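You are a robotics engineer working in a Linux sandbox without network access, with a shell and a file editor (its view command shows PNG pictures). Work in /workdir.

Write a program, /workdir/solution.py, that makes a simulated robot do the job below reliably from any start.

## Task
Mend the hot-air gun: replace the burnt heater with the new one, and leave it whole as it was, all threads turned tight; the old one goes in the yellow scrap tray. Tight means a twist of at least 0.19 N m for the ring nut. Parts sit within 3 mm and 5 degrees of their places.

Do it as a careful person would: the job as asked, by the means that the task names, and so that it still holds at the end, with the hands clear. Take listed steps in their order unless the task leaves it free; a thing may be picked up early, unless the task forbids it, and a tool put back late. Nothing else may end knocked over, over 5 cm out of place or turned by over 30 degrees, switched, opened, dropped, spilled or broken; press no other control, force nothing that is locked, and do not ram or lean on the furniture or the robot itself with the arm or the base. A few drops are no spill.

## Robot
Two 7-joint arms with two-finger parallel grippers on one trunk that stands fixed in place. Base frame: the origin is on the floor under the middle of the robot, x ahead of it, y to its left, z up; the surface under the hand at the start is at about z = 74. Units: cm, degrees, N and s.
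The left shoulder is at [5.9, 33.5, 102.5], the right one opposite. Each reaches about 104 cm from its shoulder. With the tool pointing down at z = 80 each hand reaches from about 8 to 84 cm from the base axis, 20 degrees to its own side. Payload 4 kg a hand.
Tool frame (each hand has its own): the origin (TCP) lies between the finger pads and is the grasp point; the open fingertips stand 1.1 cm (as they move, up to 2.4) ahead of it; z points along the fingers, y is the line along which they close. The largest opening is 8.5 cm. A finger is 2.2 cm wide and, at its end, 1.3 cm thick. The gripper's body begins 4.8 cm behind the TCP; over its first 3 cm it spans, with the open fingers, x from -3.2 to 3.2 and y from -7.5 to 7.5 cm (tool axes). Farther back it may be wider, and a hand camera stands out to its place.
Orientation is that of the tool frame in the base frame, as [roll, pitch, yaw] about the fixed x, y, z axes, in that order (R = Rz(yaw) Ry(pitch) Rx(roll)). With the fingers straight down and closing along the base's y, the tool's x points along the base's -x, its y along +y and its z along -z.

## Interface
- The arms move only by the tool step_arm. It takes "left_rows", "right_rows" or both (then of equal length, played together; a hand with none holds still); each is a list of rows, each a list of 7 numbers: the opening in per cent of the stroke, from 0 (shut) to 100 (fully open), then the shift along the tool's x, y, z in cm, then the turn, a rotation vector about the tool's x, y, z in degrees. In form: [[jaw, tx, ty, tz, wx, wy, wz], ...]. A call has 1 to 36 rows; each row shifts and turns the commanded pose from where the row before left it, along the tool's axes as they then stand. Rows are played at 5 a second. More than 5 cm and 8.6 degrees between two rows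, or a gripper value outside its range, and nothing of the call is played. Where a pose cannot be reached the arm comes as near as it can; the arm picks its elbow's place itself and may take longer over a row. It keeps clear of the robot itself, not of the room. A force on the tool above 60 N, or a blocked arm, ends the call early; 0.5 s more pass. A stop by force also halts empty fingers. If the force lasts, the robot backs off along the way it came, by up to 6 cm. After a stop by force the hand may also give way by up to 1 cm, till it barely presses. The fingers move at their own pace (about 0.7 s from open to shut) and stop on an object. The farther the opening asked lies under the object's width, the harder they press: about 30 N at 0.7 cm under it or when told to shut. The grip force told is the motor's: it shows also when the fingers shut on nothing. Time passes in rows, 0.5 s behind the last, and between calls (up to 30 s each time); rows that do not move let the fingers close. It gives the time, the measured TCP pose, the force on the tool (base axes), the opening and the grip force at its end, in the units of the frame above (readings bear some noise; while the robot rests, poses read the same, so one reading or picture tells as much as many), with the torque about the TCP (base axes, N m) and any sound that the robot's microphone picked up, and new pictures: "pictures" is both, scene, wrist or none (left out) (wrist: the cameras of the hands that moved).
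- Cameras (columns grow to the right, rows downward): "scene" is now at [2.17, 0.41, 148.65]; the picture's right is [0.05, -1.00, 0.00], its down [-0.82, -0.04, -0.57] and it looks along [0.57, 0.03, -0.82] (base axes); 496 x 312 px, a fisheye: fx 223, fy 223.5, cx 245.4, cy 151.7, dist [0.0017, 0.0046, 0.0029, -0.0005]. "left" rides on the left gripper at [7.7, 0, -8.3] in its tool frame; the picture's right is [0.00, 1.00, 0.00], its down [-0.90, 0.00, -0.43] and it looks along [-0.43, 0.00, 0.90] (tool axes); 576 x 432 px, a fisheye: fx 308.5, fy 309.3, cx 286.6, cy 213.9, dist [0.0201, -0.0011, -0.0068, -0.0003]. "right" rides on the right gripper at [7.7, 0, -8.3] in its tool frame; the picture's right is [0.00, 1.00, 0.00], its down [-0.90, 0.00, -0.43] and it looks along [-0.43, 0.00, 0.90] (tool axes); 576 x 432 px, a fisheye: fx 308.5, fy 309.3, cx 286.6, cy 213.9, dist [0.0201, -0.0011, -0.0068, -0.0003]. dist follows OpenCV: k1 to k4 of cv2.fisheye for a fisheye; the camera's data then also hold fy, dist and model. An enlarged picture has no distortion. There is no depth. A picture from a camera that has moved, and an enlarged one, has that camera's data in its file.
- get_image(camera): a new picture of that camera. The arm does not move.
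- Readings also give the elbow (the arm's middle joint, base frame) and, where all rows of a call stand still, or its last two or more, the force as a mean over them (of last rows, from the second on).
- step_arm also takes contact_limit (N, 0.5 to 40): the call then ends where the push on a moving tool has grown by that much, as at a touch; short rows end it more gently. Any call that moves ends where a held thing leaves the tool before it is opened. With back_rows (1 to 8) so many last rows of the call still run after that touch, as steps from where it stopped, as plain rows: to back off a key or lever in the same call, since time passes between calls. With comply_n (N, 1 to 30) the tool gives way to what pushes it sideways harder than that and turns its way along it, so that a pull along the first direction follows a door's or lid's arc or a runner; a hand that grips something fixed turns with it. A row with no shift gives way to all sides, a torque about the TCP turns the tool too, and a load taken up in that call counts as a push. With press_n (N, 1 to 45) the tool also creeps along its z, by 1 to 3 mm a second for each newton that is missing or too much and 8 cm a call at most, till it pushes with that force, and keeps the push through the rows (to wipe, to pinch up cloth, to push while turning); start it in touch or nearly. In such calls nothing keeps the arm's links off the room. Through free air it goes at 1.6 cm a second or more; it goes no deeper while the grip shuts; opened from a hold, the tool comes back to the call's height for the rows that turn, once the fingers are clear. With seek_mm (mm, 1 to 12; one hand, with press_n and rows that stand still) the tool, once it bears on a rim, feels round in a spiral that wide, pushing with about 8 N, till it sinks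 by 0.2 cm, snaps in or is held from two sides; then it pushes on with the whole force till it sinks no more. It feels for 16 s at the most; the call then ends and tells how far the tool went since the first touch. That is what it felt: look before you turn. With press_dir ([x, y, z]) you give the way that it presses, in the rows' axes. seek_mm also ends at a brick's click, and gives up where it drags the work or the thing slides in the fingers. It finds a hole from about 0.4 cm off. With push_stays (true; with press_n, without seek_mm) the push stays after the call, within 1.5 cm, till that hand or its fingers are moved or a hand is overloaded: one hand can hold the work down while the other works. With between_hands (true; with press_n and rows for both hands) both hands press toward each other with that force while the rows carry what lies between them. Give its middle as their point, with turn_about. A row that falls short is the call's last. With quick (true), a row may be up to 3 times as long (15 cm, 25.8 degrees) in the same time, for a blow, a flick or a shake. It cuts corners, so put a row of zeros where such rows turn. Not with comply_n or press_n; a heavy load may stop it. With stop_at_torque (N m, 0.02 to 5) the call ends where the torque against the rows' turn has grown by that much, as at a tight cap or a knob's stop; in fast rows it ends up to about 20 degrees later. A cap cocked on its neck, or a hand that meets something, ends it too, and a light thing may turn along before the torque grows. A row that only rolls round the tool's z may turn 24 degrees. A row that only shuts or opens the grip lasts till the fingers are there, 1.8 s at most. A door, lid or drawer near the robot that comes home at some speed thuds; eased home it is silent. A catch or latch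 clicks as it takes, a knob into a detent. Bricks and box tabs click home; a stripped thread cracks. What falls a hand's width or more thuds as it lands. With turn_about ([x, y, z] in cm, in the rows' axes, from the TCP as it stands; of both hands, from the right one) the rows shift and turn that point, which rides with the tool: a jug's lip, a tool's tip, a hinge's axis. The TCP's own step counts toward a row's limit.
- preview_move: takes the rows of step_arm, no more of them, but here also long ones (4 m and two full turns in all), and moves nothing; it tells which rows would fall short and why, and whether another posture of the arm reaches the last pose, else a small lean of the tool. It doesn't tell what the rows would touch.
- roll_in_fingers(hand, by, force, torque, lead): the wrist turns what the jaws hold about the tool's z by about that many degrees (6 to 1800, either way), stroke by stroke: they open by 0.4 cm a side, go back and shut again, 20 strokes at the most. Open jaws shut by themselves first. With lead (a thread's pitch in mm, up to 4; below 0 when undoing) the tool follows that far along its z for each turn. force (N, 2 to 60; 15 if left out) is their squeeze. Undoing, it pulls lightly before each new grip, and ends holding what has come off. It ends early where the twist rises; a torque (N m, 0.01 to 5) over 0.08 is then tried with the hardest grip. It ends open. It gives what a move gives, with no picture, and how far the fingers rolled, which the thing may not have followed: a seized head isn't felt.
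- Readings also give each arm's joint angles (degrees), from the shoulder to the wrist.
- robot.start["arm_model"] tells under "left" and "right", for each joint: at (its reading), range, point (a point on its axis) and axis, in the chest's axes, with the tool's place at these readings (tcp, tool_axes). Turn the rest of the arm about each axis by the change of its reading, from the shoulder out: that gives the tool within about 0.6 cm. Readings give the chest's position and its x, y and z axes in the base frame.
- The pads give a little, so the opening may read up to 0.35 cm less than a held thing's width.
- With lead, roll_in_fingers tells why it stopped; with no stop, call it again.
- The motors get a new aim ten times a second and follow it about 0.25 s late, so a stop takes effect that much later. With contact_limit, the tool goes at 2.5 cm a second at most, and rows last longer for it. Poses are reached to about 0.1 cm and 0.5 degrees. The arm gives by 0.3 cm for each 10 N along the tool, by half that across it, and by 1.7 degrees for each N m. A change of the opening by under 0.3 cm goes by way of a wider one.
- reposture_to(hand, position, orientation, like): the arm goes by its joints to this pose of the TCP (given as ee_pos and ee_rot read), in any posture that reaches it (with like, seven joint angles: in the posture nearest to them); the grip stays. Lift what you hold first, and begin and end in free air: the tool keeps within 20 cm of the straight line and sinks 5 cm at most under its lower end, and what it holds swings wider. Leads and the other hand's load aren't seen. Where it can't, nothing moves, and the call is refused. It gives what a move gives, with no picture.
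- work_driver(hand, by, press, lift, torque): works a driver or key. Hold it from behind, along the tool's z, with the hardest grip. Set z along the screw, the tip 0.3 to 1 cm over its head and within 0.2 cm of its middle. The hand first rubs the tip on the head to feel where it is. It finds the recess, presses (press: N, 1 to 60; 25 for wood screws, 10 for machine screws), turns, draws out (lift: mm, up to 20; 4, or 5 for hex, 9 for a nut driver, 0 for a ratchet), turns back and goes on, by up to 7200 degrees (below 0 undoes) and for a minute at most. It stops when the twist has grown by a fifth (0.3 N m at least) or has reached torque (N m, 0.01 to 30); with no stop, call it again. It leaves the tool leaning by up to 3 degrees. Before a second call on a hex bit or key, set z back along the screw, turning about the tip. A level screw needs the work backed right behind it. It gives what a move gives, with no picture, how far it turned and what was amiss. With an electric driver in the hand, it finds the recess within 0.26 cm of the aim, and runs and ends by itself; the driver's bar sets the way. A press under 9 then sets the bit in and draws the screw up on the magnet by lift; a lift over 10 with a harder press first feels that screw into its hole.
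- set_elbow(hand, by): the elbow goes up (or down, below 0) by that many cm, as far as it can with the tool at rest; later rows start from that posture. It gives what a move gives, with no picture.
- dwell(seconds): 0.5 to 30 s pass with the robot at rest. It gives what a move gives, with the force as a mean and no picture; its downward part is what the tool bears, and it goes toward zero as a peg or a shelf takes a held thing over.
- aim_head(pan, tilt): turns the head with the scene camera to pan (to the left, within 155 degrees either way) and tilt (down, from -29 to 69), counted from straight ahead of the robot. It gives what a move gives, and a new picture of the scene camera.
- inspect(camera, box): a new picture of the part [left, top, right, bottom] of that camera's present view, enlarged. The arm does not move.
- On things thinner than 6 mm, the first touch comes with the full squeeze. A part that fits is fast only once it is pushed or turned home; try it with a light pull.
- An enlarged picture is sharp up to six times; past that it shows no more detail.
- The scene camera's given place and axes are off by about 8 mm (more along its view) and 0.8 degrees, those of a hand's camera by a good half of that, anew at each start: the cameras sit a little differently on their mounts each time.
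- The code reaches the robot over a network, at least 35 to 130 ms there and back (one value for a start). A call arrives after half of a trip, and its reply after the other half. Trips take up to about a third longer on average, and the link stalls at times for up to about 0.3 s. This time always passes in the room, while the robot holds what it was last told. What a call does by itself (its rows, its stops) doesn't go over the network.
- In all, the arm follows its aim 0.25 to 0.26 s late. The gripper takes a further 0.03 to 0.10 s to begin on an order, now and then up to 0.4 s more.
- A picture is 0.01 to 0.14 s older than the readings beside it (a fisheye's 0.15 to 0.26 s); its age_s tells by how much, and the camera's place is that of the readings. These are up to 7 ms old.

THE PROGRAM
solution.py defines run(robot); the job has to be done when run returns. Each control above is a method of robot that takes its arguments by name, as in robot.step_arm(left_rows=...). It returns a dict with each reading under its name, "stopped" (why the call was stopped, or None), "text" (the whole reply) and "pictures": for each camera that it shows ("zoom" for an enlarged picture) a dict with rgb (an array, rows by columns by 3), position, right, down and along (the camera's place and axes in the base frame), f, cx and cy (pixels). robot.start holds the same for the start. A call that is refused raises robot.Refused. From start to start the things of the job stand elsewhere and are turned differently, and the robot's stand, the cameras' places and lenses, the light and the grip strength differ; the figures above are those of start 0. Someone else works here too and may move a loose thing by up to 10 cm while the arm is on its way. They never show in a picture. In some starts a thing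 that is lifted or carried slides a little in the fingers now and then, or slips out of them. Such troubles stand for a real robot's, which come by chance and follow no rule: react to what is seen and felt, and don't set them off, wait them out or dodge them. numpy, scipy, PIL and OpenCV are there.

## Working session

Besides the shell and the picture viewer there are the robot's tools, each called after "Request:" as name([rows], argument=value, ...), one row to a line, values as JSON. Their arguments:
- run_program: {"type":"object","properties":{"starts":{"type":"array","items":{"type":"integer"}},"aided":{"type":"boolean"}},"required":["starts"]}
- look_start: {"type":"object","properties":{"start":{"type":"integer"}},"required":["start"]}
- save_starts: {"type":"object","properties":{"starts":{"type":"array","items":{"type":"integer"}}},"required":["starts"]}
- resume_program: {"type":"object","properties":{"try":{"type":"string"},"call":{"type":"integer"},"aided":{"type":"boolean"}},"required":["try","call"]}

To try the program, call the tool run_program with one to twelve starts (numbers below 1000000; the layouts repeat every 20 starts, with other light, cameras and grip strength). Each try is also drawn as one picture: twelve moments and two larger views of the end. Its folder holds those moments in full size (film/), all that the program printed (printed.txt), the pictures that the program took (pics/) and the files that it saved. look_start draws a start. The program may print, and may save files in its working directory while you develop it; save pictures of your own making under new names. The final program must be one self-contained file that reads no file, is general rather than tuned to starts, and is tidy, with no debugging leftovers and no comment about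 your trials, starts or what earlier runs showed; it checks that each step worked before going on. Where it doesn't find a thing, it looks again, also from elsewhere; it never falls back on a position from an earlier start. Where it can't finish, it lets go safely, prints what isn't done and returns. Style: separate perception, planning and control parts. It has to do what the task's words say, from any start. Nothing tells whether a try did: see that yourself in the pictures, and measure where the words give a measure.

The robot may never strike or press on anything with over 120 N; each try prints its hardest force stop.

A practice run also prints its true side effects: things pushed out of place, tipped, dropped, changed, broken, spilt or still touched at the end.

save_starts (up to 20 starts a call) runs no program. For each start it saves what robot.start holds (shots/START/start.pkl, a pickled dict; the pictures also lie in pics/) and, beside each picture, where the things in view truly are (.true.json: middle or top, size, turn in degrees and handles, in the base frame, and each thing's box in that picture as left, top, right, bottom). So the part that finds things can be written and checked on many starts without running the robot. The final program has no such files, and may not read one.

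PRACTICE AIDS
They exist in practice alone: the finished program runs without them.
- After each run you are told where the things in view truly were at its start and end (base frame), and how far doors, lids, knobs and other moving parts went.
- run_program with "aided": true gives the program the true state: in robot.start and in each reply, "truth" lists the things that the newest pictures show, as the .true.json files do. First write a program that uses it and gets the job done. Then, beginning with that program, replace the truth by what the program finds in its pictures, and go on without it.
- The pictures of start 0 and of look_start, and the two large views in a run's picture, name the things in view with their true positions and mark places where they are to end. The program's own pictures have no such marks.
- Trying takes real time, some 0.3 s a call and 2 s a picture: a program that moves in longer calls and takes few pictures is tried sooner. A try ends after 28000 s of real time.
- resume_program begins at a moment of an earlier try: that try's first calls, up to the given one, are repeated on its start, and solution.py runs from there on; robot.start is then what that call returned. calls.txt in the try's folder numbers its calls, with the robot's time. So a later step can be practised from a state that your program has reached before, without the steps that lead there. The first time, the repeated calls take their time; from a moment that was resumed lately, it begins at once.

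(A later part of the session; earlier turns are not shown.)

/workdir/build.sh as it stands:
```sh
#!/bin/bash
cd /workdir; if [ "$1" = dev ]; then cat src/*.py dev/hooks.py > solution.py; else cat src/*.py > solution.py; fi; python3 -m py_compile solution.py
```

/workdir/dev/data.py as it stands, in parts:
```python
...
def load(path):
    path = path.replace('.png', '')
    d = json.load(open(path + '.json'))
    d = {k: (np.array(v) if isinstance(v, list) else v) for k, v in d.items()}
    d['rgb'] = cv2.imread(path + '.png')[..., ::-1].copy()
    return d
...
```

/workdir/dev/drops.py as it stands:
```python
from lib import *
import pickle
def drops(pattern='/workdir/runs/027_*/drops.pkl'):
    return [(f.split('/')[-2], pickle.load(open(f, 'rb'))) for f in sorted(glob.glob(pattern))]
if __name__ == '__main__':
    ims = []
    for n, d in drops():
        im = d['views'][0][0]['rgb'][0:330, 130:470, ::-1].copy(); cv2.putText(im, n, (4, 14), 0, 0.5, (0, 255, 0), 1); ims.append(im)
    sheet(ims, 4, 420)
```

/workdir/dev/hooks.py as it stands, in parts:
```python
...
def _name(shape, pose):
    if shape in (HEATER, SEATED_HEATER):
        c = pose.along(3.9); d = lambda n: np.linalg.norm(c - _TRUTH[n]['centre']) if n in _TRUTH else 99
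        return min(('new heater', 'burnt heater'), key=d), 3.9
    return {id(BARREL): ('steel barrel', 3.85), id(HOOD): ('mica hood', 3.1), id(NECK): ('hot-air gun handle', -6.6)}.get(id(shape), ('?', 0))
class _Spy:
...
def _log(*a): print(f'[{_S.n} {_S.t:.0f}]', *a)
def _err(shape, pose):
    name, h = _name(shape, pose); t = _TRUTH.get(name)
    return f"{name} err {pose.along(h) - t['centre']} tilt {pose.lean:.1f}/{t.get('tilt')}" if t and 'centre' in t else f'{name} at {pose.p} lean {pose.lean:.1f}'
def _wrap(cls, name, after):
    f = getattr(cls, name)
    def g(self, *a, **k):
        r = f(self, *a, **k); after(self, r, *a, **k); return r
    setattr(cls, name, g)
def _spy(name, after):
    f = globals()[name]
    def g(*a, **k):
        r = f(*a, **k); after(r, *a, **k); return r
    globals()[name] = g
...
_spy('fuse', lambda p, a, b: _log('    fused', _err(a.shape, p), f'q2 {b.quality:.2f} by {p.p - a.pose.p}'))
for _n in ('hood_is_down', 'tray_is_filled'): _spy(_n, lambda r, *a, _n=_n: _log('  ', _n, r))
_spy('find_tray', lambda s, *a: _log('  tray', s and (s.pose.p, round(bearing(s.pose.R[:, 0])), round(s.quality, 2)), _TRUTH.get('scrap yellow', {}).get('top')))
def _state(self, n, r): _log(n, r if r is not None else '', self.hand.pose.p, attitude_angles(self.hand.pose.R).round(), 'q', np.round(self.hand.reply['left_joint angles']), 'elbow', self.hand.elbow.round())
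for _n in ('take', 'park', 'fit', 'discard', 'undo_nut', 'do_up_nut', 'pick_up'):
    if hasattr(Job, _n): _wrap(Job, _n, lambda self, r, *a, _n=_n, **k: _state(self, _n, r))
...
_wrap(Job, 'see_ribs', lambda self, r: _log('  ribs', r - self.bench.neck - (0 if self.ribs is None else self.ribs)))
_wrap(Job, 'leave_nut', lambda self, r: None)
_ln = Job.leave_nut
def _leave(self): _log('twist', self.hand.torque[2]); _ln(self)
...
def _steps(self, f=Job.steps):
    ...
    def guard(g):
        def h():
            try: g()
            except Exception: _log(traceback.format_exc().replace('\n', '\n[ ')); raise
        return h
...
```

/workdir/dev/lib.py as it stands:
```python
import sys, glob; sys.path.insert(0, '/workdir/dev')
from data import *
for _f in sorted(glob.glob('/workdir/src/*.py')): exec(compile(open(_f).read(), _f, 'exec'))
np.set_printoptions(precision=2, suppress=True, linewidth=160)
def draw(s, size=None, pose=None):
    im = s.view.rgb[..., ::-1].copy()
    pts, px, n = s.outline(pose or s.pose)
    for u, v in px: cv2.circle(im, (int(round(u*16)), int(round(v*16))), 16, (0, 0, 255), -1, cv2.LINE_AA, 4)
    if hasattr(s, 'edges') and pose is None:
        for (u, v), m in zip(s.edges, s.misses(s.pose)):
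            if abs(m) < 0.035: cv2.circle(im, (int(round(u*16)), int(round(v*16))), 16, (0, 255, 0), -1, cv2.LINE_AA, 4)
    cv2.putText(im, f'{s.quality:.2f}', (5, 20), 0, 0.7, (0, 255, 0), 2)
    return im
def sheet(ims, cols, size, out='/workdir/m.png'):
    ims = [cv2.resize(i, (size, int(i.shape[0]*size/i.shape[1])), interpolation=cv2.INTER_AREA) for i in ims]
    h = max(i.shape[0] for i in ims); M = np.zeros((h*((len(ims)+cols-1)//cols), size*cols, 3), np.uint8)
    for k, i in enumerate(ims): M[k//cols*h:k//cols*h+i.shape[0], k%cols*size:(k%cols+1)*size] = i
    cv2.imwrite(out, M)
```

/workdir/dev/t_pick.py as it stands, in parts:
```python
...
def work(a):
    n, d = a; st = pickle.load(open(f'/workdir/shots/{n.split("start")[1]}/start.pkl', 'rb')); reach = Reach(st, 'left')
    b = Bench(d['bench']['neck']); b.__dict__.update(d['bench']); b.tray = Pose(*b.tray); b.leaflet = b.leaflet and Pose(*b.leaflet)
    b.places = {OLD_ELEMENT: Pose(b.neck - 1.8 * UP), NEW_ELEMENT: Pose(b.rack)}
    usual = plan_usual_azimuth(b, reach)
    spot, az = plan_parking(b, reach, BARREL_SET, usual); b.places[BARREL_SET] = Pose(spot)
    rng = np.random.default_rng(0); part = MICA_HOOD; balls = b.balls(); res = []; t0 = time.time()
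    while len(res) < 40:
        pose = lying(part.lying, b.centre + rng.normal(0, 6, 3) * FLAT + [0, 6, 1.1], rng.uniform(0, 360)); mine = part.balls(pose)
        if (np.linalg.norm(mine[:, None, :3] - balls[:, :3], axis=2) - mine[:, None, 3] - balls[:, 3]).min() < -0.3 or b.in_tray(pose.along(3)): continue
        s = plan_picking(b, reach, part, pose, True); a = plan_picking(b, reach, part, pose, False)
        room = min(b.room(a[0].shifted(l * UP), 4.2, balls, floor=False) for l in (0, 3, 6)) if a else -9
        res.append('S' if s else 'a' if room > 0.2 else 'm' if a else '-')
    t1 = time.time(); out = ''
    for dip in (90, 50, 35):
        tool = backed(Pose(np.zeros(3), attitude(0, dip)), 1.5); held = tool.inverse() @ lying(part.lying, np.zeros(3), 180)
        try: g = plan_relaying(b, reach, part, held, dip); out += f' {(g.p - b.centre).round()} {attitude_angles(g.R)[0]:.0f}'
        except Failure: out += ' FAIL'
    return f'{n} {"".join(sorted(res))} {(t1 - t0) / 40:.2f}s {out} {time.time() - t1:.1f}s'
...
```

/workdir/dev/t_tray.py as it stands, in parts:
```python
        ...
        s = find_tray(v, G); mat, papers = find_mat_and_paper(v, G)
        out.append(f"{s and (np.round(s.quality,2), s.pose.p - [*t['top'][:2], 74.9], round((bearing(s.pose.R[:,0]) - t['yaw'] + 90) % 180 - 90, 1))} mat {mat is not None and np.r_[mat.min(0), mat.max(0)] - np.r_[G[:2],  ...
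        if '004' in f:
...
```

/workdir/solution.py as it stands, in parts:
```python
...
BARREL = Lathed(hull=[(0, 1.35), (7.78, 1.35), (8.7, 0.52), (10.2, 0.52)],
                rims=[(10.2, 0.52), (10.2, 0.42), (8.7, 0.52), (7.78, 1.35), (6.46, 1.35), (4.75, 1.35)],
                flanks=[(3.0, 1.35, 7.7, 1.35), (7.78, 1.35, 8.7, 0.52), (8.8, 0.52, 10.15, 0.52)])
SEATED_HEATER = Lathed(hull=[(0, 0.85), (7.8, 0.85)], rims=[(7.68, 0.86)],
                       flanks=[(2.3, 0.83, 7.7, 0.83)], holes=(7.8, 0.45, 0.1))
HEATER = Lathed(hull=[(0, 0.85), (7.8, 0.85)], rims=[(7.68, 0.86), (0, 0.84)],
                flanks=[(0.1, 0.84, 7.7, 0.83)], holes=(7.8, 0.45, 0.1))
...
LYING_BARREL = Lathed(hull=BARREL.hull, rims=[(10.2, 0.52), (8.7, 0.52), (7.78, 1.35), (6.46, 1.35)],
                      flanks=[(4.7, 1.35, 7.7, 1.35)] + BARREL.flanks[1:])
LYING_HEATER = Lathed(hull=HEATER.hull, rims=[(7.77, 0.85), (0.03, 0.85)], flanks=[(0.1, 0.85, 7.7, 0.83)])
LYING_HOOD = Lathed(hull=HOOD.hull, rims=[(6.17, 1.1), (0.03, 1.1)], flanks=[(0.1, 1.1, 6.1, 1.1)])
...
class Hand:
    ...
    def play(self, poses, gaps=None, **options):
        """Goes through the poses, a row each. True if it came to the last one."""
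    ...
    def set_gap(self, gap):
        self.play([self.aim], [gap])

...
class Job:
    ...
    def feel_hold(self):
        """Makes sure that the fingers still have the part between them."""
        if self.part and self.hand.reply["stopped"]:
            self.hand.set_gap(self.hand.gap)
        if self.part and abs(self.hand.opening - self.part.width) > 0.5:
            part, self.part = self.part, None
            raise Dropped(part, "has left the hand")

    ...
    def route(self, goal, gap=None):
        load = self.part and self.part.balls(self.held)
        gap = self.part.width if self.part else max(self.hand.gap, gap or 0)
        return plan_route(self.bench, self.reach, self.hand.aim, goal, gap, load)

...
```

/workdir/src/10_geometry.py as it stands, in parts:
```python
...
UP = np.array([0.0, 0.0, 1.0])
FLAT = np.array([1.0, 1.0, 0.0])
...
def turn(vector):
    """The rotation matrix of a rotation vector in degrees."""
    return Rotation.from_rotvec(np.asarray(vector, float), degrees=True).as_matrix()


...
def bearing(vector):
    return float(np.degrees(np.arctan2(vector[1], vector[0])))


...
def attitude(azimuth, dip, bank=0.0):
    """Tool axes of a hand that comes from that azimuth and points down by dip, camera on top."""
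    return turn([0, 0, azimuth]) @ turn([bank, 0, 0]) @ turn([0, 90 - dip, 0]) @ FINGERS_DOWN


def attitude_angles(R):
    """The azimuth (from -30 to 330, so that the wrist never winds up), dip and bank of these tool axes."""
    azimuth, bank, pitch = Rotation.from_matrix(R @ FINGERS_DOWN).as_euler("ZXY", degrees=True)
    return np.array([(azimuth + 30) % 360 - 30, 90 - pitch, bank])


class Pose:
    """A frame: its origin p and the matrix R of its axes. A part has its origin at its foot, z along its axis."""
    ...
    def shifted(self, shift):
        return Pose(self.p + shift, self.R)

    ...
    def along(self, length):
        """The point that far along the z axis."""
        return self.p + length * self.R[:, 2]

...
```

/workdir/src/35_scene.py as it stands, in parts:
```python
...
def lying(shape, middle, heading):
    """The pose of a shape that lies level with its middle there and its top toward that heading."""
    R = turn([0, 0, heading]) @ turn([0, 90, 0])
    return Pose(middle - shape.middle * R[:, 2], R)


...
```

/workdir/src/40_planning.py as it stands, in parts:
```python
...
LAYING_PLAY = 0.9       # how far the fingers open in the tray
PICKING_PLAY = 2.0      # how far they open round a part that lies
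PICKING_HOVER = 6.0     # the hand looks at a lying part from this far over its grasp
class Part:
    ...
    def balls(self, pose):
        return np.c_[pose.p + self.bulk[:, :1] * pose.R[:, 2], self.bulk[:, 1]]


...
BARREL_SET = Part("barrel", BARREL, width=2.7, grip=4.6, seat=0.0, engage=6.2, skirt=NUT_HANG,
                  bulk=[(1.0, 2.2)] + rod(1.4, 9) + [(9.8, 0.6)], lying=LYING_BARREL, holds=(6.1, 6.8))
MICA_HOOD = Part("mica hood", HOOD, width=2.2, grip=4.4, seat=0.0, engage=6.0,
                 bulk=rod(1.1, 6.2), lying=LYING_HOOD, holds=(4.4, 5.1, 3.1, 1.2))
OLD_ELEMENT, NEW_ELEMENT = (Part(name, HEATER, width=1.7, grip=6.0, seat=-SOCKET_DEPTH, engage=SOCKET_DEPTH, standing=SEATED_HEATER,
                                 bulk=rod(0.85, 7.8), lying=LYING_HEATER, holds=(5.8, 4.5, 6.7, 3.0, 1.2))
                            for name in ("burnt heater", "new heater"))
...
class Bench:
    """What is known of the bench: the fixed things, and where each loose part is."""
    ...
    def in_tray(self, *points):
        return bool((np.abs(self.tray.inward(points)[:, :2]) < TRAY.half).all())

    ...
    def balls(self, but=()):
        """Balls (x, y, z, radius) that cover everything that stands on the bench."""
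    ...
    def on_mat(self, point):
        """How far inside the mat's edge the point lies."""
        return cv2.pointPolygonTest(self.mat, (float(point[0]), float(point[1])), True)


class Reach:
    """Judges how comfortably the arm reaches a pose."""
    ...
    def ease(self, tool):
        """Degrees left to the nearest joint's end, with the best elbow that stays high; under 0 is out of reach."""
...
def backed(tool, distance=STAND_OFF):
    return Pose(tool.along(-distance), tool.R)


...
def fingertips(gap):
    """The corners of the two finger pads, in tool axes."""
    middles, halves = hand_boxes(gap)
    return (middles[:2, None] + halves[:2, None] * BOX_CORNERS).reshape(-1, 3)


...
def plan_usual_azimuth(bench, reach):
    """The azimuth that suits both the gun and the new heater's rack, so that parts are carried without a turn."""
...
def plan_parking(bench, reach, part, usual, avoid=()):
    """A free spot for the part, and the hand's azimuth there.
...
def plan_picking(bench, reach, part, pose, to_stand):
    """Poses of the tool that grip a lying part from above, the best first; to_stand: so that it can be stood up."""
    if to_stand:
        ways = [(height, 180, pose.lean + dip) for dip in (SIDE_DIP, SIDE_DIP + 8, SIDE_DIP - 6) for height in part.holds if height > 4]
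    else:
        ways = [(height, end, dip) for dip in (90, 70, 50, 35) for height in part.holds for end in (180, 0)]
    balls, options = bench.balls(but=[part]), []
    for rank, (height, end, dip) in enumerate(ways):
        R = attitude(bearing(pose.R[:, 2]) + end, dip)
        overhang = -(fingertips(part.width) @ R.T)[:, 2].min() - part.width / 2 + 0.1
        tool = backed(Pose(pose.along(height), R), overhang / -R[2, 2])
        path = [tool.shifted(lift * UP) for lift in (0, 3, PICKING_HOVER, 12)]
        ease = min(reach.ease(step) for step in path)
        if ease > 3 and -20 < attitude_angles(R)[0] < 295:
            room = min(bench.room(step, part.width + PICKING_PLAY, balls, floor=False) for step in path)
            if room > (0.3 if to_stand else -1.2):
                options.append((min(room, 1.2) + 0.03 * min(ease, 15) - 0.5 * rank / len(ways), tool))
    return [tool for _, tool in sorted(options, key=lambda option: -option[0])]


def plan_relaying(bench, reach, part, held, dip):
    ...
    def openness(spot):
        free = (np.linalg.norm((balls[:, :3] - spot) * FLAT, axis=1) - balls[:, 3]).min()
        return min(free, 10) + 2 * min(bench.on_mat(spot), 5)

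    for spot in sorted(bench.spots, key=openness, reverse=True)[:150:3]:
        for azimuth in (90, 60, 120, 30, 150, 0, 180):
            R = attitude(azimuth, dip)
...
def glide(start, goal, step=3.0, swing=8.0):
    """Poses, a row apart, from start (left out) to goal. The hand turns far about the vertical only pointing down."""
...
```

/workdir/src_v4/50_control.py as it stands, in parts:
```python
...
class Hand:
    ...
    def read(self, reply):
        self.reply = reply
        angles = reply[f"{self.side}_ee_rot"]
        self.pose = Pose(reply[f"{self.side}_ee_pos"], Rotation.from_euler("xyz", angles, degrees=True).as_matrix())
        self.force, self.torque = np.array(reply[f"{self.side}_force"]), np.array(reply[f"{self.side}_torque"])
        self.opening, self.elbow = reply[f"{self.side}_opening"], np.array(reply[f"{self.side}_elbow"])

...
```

View /workdir/m.png

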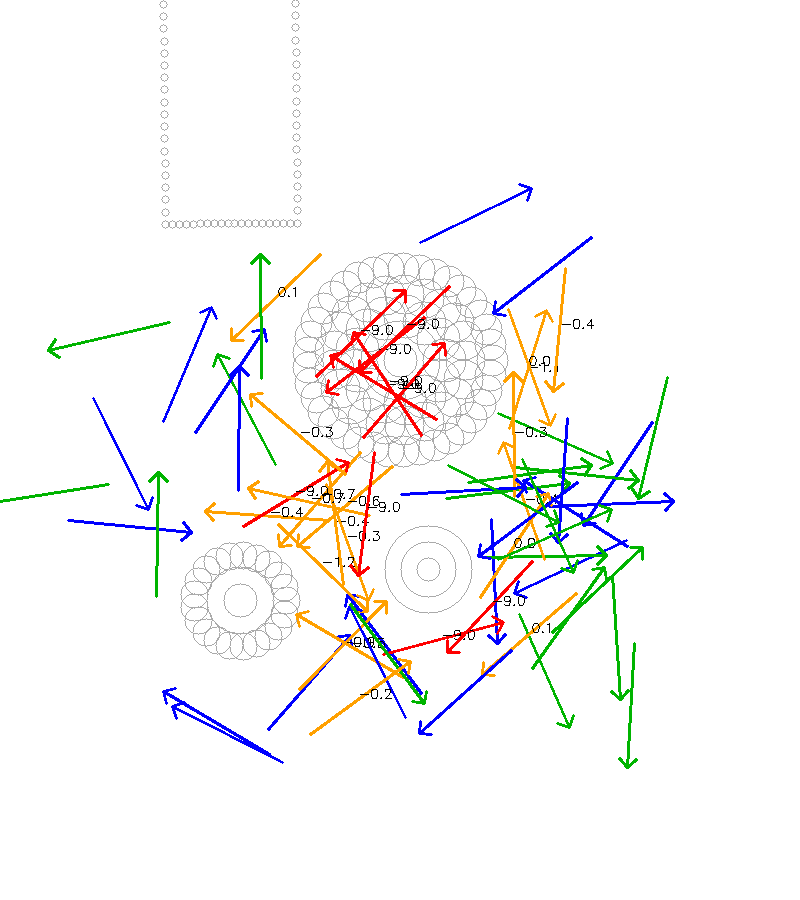

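```bash
cd /workdir/dev; cat > t_pick3.py <<'EOF'
from drops import *
import time, multiprocessing as mp
def best(b, reach, part, pose, balls, play=2.0, skews=(0,), axial=False, dips=(90, 70, 50, 35), banks=(0,)):
    top = -9
    for height, end, dip, skew, bank in itertools.product(part.holds, (0, 180), dips, skews, banks):
        R = attitude(bearing(pose.R[:, 2]) + end + skew, dip, bank)
        overhang = -(fingertips(part.width) @ R.T)[:, 2].min() - part.width / 2 + 0.1
        tool = backed(Pose(pose.along(height), R), overhang / -R[2, 2])
        path = [backed(tool, l) if axial else tool.shifted(l * UP) for l in (0, 3, 6, 12)]
        if min(reach.ease(s) for s in path[::3]) > 3 and -20 < attitude_angles(R)[0] < 295:
            room = 9
            for s in path:
                room = min(room, b.room(s, part.width + play + abs(skew) * 0.03, balls, floor=False))
                if room < top: break
            top = max(top, room)
            if top > 0.5: break
    return top
V = {'base': {}, 'play': dict(play=1.2), 'skew': dict(play=1.2, skews=(0, -20, 20)), 'axial': dict(play=1.2, axial=True), 'dips': dict(play=1.2, dips=(90, 70, 50, 35, 110, 125)), 'bank': dict(play=1.2, banks=(0, 10, -10)), 'all': dict(play=1.2, skews=(0, -20, 20), dips=(90, 70, 50, 35, 110, 125))}
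def work(a):
    n, d = a; st = pickle.load(open(f'/workdir/shots/{n.split("start")[1]}/start.pkl', 'rb')); reach = Reach(st, 'left')
    b = Bench(d['bench']['neck']); b.__dict__.update(d['bench']); b.tray = Pose(*b.tray); b.leaflet = b.leaflet and Pose(*b.leaflet)
    b.places = {OLD_ELEMENT: Pose(b.neck - 1.8 * UP), NEW_ELEMENT: Pose(b.rack)}
    usual = plan_usual_azimuth(b, reach)
    spot, az = plan_parking(b, reach, BARREL_SET, usual); b.places[BARREL_SET] = Pose(spot)
    spot2, az = plan_parking(b, reach, MICA_HOOD, usual)
    rng = np.random.default_rng(0); part = MICA_HOOD; balls = b.balls(); res = []
    while len(res) < 20:
        pose = lying(part.lying, b.centre + rng.uniform() * (spot2 - b.centre) + rng.normal(0, 4, 3) * FLAT + [0, 0, 1.1], rng.uniform(0, 360)); mine = part.balls(pose)
        if (np.linalg.norm(mine[:, None, :3] - balls[:, :3], axis=2) - mine[:, None, 3] - balls[:, 3]).min() < -0.3 or b.in_tray(pose.along(3)) or np.linalg.norm(pose.along(3) - b.centre) < 5: continue
        res.append([best(b, reach, part, pose, balls, **k) for k in V.values()])
    print(n, (spot - b.centre).round(), (spot2 - b.centre).round())
    return res
if __name__ == '__main__':
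    with mp.Pool(2) as p: R = np.concatenate(p.map(work, drops()))
    for k, r in zip(V, R.T): print(k, [(t, (r > t).mean().round(2)) for t in (0.3, 0, -0.5, -1.2)])
EOF
export OMP_NUM_THREADS=1 OPENBLAS_NUM_THREADS=1; time python3 t_pick3.py | sed 's/np.float64//g'
```

```text
027_start13 [ 2. 11.  0.] [ 9. 14.  0.]
027_start18 [ 1. 24. -1.] [10. 24. -1.]
027_start4 [ 2. 11.  0.] [ 5. 17.  0.]
027_start5 [ 1. 11.  0.] [ 9. 14.  0.]
027_start0 [ 2. 11.  0.] [ 9. 14.  0.]
027_start1 [ 1. 10.  0.] [ 7. 15.  0.]
027_start2 [ 2. 10.  0.] [ 9. 13.  0.]
027_start3 [ 1. 10.  0.] [ 9. 13.  0.]
027_start7 [ 2. 10.  0.] [ 9. 13.  0.]
027_start8 [ 1. 11.  0.] [ 4. 17.  0.]
base [(0.3, (0.73)), (0, (0.85)), (-0.5, (0.91)), (-1.2, (0.98))]
play [(0.3, (0.78)), (0, (0.84)), (-0.5, (0.94)), (-1.2, (0.98))]
skew [(0.3, (0.86)), (0, (0.91)), (-0.5, (0.98)), (-1.2, (0.99))]
axial [(0.3, (0.76)), (0, (0.83)), (-0.5, (0.93)), (-1.2, (0.98))]
dips [(0.3, (0.78)), (0, (0.84)), (-0.5, (0.94)), (-1.2, (0.98))]
bank [(0.3, (0.88)), (0, (0.92)), (-0.5, (0.98)), (-1.2, (1.0))]
all [(0.3, (0.88)), (0, (0.92)), (-0.5, (0.98)), (-1.2, (0.99))]
real	1m7.290s
user	1m59.669s
sys	0m1.043s
```

```bash
cd /workdir; cat > dev/ed.py <<'EOF'
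def edit(p, *pairs):
    p = '/workdir/' + p; s = open(p).read()
    for a, b in pairs:
        assert s.count(a) == 1, (p, a, s.count(a))
        s = s.replace(a, b)
    open(p, 'w').write(s)
EOF
cd dev; python3 - <<'EOF'
from ed import edit
edit('src/40_planning.py',
('PICKING_PLAY = 2.0 ', 'PICKING_PLAY = 1.6 '),
('''    for rank, (height, end, dip) in enumerate(ways):
        R = attitude(bearing(pose.R[:, 2]) + end, dip)
''','''    for (rank, (height, end, dip)), bank in itertools.product(enumerate(ways), (0, -10, 10)):
        R = turn(bank * pose.R[:, 2]) @ attitude(bearing(pose.R[:, 2]) + end, dip)
'''),
('''                options.append((min(room, 1.2) + 0.03 * min(ease, 15) - 0.5 * rank / len(ways), tool))
''','''                comfort = 0.02 * min(ease, 15) - 0.3 * rank / len(ways) - 0.025 * abs(bank)
                options.append((min(room, 1.0) + comfort, tool))
'''),
('''        return min(free, 10) + 2 * min(bench.on_mat(spot), 5)

    for spot in sorted(bench.spots, key=openness, reverse=True)[:150:3]:
''','''        return min(free, 9) + 2 * min(abs(bench.on_mat(spot)), 4) + 2 * (bench.on_mat(spot) > 0) - 0.1 * np.linalg.norm(spot - reach.shoulder)

    for spot in sorted(bench.spots, key=openness, reverse=True)[:400:4]:
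'''))
EOF
sed -i 's/4.2, balls/3.8, balls/' t_pick.py; export OMP_NUM_THREADS=1 OPENBLAS_NUM_THREADS=1; time python3 t_pick.py
```

```text
027_start0 --SSSSSSSSSSSSSaaaaaaaaaaaaaaammmmmmmmmm 0.46s  [-13.  29.   2.] 90 [-13.  29.   1.] 90 [-13.  30.   1.] 90 0.9s
027_start1 --SSSSSSSSSSSSaaaaaaaaaaaaaammmmmmmmmmmm 0.44s  [-14.  28.   2.] 90 [-14.  29.   1.] 90 [-14.  30.   1.] 90 0.5s
027_start13 --SSSSSSSSSaaaaaaaaaaaaaaaaaaammmmmmmmmm 0.46s  [-13.  29.   2.] 90 [-13.  30.   1.] 90 [-13.  30.   1.] 90 0.8s
027_start18 ---SSSSSSSSSSSSSaaaaaaaaaaaaaaaammmmmmmm 0.47s  [-14.  29.   2.] 90 [-14.  29.   1.] 90 [-14.  30.   1.] 90 0.7s
027_start2 --SSSSSSSSSSSaaaaaaaaaaaaaaammmmmmmmmmmm 0.41s  [-13.  28.   2.] 90 [-13.  29.   1.] 90 [-13.  30.   1.] 90 0.8s
027_start3 --SSSSSSSSSSSSSSaaaaaaaaaaaaaaammmmmmmmm 0.44s  [-14.  28.   2.] 90 [-14.  29.   1.] 90 [-14.  30.   1.] 90 0.6s
027_start4 ---SSSSSSSSaaaaaaaaaaaaaaaaaaammmmmmmmmm 0.39s  [-13.  29.   2.] 90 [-13.  30.   1.] 90 [-13.  30.   1.] 90 0.9s
027_start5 --SSSSSSSSSSaaaaaaaaaaaaaaammmmmmmmmmmmm 0.42s  [-14.  29.   2.] 90 [-14.  29.   1.] 90 [-14.  30.   1.] 90 0.6s
027_start7 -SSSSSSSSSSSaaaaaaaaaaaaaaammmmmmmmmmmmm 0.41s  [-10. -11.   3.] 90 [-10. -10.   2.] 90 [-13.  27.   1.] 90 0.5s
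027_start8 --SSSSSSSaaaaaaaaaaaaaaaaaaammmmmmmmmmmm 0.35s  [-14.  29.   2.] 90 [-14.  30.   1.] 90 [-14.  30.   1.] 90 0.6s
real	1m53.878s
user	3m13.913s
sys	0m0.893s
```

```bash
cd /workdir/dev; python3 - <<'EOF'
from ed import edit
edit('src/40_planning.py',
('''        return min(free, 9) + 2 * min(abs(bench.on_mat(spot)), 4) + 2 * (bench.on_mat(spot) > 0) - 0.1 * np.linalg.norm(spot - reach.shoulder)
''','''        return min(free, 9) + 2 * min(abs(bench.on_mat(spot)), 4) - 0.2 * np.linalg.norm(spot - bench.centre)
'''))
edit('dev/hooks.py',
('''    return {id(BARREL): ('steel barrel', 3.85),''', '''    return {id(LYING_BARREL): ('steel barrel', 3.85), id(LYING_HOOD): ('mica hood', 3.1), id(BARREL): ('steel barrel', 3.85),'''),
('''    if shape in (HEATER, SEATED_HEATER):''', '''    if shape in (HEATER, SEATED_HEATER, LYING_HEATER):'''),
("""for _n in ('hood_is_down', 'tray_is_filled'):""", """_spy('find_lying', lambda s, view, shape, spot: _log('  lying', _err(shape, s.pose), f'q {s.quality:.2f} spot {spot}'))
def _near(s, view, shape, pose, *a, hand=None):
    if hand: _log('  near', _err(shape, s.pose), f'q {s.quality:.2f}')
_spy('sight_lying', _near)
_spy('holes_strength', lambda r, *a: _log('  holes', round(r, 3)))
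for _n in ('hood_is_down', 'tray_is_filled', 'is_pale', 'can_stand'):"""),
("""'do_up_nut', 'pick_up'):""", """'do_up_nut', 'pick_up', 'grip_lying', 'lay_aside', 'recover'):"""),
("""_wrap(Job, 'leave_nut', lambda self, r: None)
""", """_wrap(Job, 'hover_over', lambda self, r, part, pose, to_stand: _log('hover', to_stand, r and (r.p, attitude_angles(r.R).round())))
"""),
("""            except Exception: _log(""", """            except Dropped as d: _log('DROPPED', d); print('dropped:', d); raise
            except Exception: _log("""))
EOF
cat > exp_slip.py <<'EOF'

# ---- experiment: parts are let fall on their way
_PLAN = {}
def _provoke():
    travel = Job.travel
    def slipping(self, goal, gap=None):
        import sys
        key = (self.part and self.part.name, sys._getframe(1).f_code.co_name)
        if _PLAN.pop(key, None):
            hand, part = self.hand, self.part
            poses = [hand.aim]
            for corner in self.route(goal): poses += glide(poses[-1], corner, 3.0)
            k = int(_RNG.integers(1, max(2, len(poses) - 1)))
            poses = poses[1:k + 2]
            hand.play(poses, [hand.gap] * (k - 1) + [part.width + 0.6] * (len(poses) - k + 1))
            hand.play([hand.aim] * 3); hand.set_gap(part.width - 0.8)
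            _log('PROVOKED', key, hand.pose.p); self.feel_hold()
            _log('still held'); hand.set_gap(part.width + 1); hand.set_gap(part.width - 0.8); self.feel_hold()
        return travel(self, goal, gap)
    Job.travel = slipping
_provoke()
_plain = _run
def _exp(robot):
    global _RNG
    _RNG = np.random.default_rng(int(abs(np.sum(robot.start['pictures']['left']['position']) * 1e4)))
    keys = [('mica hood', ['park', 'fit'][_RNG.integers(2)]), ('new heater', 'fit')]
    keys += [('burnt heater', 'discard')] * (_RNG.uniform() < 0.5) + [('barrel', ['park', 'fit'][_RNG.integers(2)])] * (_RNG.uniform() < 0.6)
    _PLAN.update({k: 1 for k in keys}); _log(keys)
    _plain(robot)
_run = _exp
EOF
cd ..; cat src/*.py dev/hooks.py dev/exp_slip.py > solution.py; python3 -m py_compile solution.py
```

```text
(no output)
```

Request:
run_program(starts=[0,1,2,3], aided=true)

```text
start 0: the program ran to its end; ended at 568 s after 276 calls; force stops 0; side effects: none; picture: runs/029_start0/film.png
truly, at the start (base frame, cm): new heater middle [45.3, 9.5, 79.2], turned -90.0 degrees; steel barrel middle [53.3, -2.5, 92.4], turned -90.0 degrees; air nozzle middle [53.3, -2.5, 97.0], turned -90.0 degrees; ring nut middle [53.3, -2.5, 89.0], turned -90.0 degrees; scrap yellow top [40.4, -0.2, 75.3], turned -38.0 degrees; hot-air gun handle middle [53.3, -2.5, 82.0], turned -90.0 degrees; yellow scrap tray middle [40.4, -0.2, 76.1], turned -38.0 degrees
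truly, at the end (base frame, cm): new heater middle [53.3, -2.5, 90.7], turned -82.0 degrees; mica hood middle [53.3, -2.5, 91.7], turned -78.0 degrees; steel barrel middle [53.3, -2.5, 92.4], turned -85.0 degrees; heat shield ring middle [53.3, -2.5, 89.3], turned -85.0 degrees; air nozzle middle [53.3, -2.5, 97.0], turned -85.0 degrees; ring nut middle [53.3, -2.5, 89.0], turned 37.0 degrees; burnt heater middle [41.6, -0.5, 76.2], turned -130.0 degrees; scrap yellow top [40.4, -0.2, 75.3], turned -38.0 degrees; hot-air gun handle middle [53.3, -2.5, 82.0], turned -92.0 degrees; yellow scrap tray middle [40.4, -0.2, 76.1], turned -38.0 degrees; hot-air gun board middle [52.3, -2.5, 76.5], turned -90.0 degrees; hot-air gun leaflet middle [82.0, 16.3, 87.3], turned -83.0 degrees
dropped: the mica hood has left the hand
dropped: the new heater has left the hand
The gun is mended.

start 1: the program ran to its end; ended at 686 s after 358 calls; force stops 0; side effects: none; picture: runs/029_start1/film.png
truly, at the start (base frame, cm): new heater middle [40.3, 9.5, 79.2], turned -90.0 degrees; steel barrel middle [48.3, -2.5, 92.4], turned -90.0 degrees; air nozzle middle [48.3, -2.5, 97.0], turned -90.0 degrees; ring nut middle [48.3, -2.5, 89.0], turned -90.0 degrees; scrap yellow top [39.7, -15.3, 75.3], turned -90.0 degrees; hot-air gun handle middle [48.3, -2.5, 82.0], turned -90.0 degrees; hot-air gun board middle [47.3, -2.5, 76.5], turned -90.0 degrees
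truly, at the end (base frame, cm): new heater middle [48.3, -2.5, 90.7], turned -89.0 degrees; mica hood middle [48.3, -2.6, 91.7], turned -133.0 degrees; steel barrel middle [48.3, -2.5, 92.4], turned -89.0 degrees; heat shield ring middle [48.3, -2.5, 89.3], turned -89.0 degrees; air nozzle middle [48.3, -2.5, 97.0], turned -89.0 degrees; ring nut middle [48.3, -2.5, 89.0], turned 24.0 degrees; burnt heater middle [39.9, -16.2, 76.2], turned 1.0 degrees; scrap yellow top [39.7, -15.3, 75.3], turned -90.0 degrees; hot-air gun handle middle [48.3, -2.5, 82.0], turned -92.0 degrees; hot-air gun board middle [47.3, -2.5, 76.5], turned -90.0 degrees; hot-air gun leaflet middle [76.5, 12.2, 87.3], turned -83.0 degrees
dropped: the new heater has left the hand
dropped: the mica hood has left the hand
The gun is mended.

start 2: the program ran to its end; ended at 616 s after 285 calls; force stops 0; side effects: none; picture: runs/029_start2/film.png
truly, at the start (base frame, cm): new heater middle [45.3, 4.5, 79.2], turned -90.0 degrees; steel barrel middle [53.3, -7.5, 92.4], turned -90.0 degrees; air nozzle middle [53.3, -7.5, 97.0], turned -90.0 degrees; ring nut middle [53.3, -7.5, 89.0], turned -90.0 degrees; scrap yellow top [42.3, -5.9, 75.3], turned -176.0 degrees; hot-air gun handle middle [53.3, -7.5, 82.0], turned -90.0 degrees; yellow scrap tray middle [42.3, -5.9, 76.1], turned -176.0 degrees; hot-air gun board middle [52.3, -7.5, 76.5], turned -90.0 degrees
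truly, at the end (base frame, cm): new heater middle [53.2, -7.5, 90.7], turned -85.0 degrees; mica hood middle [53.3, -7.5, 91.7], turned -80.0 degrees; steel barrel middle [53.3, -7.5, 92.4], turned -91.0 degrees; heat shield ring middle [53.3, -7.5, 89.3], turned -101.0 degrees; air nozzle middle [53.3, -7.5, 97.0], turned -91.0 degrees; ring nut middle [53.3, -7.5, 89.0], turned 27.0 degrees; burnt heater middle [42.2, -5.5, 76.1], turned -86.0 degrees; scrap yellow top [42.3, -5.9, 75.3], turned -176.0 degrees; hot-air gun handle middle [53.3, -7.5, 82.0], turned -92.0 degrees; yellow scrap tray middle [42.3, -5.9, 76.1], turned -176.0 degrees; hot-air gun board middle [52.3, -7.5, 76.5], turned -90.0 degrees; hot-air gun leaflet middle [82.5, 8.5, 87.3], turned -86.0 degrees
dropped: the barrel has left the hand
dropped: the mica hood has left the hand
dropped: the new heater has left the hand
The gun is mended.

start 3: the program ran to its end; ended at 453 s after 168 calls; force stops 0; side effects: none; picture: runs/029_start3/film.png
truly, at the start (base frame, cm): new heater middle [45.3, 14.5, 79.2], turned -90.0 degrees; steel barrel middle [53.3, 2.5, 92.4], turned -90.0 degrees; air nozzle middle [53.3, 2.5, 97.0], turned -90.0 degrees; ring nut middle [53.3, 2.5, 89.0], turned -90.0 degrees; scrap yellow top [44.7, -10.3, 75.3], turned -90.0 degrees; hot-air gun handle middle [53.3, 2.5, 82.0], turned -90.0 degrees; yellow scrap tray middle [44.7, -10.3, 76.1], turned -90.0 degrees
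truly, at the end (base frame, cm): new heater middle [45.3, 14.5, 79.2], turned -90.0 degrees; mica hood middle [53.3, 2.8, 91.8], turned -100.0 degrees; steel barrel middle [53.7, 4.7, 97.7], turned -100.0 degrees; heat shield ring middle [53.4, 3.3, 94.8], turned -83.0 degrees; air nozzle middle [54.1, 6.6, 101.7], turned -99.0 degrees; ring nut middle [53.4, 3.2, 94.5], turned 17.0 degrees; scrap yellow top [44.7, -10.3, 75.3], turned -90.0 degrees; hot-air gun handle middle [53.3, 2.5, 82.0], turned -89.0 degrees; hot-air gun board middle [52.3, 2.5, 76.5], turned -90.0 degrees; yellow scrap tray middle [44.7, -10.3, 76.1], turned -90.0 degrees; hot-air gun leaflet middle [82.3, 29.3, 87.3], turned -80.0 degrees
dropped: the barrel has left the hand
Stopped: the barrel is nowhere to be seen. Not done: take off the ring nut and the barrel; take off the mica hood; put the burnt heater in the scrap tray; fit t
```

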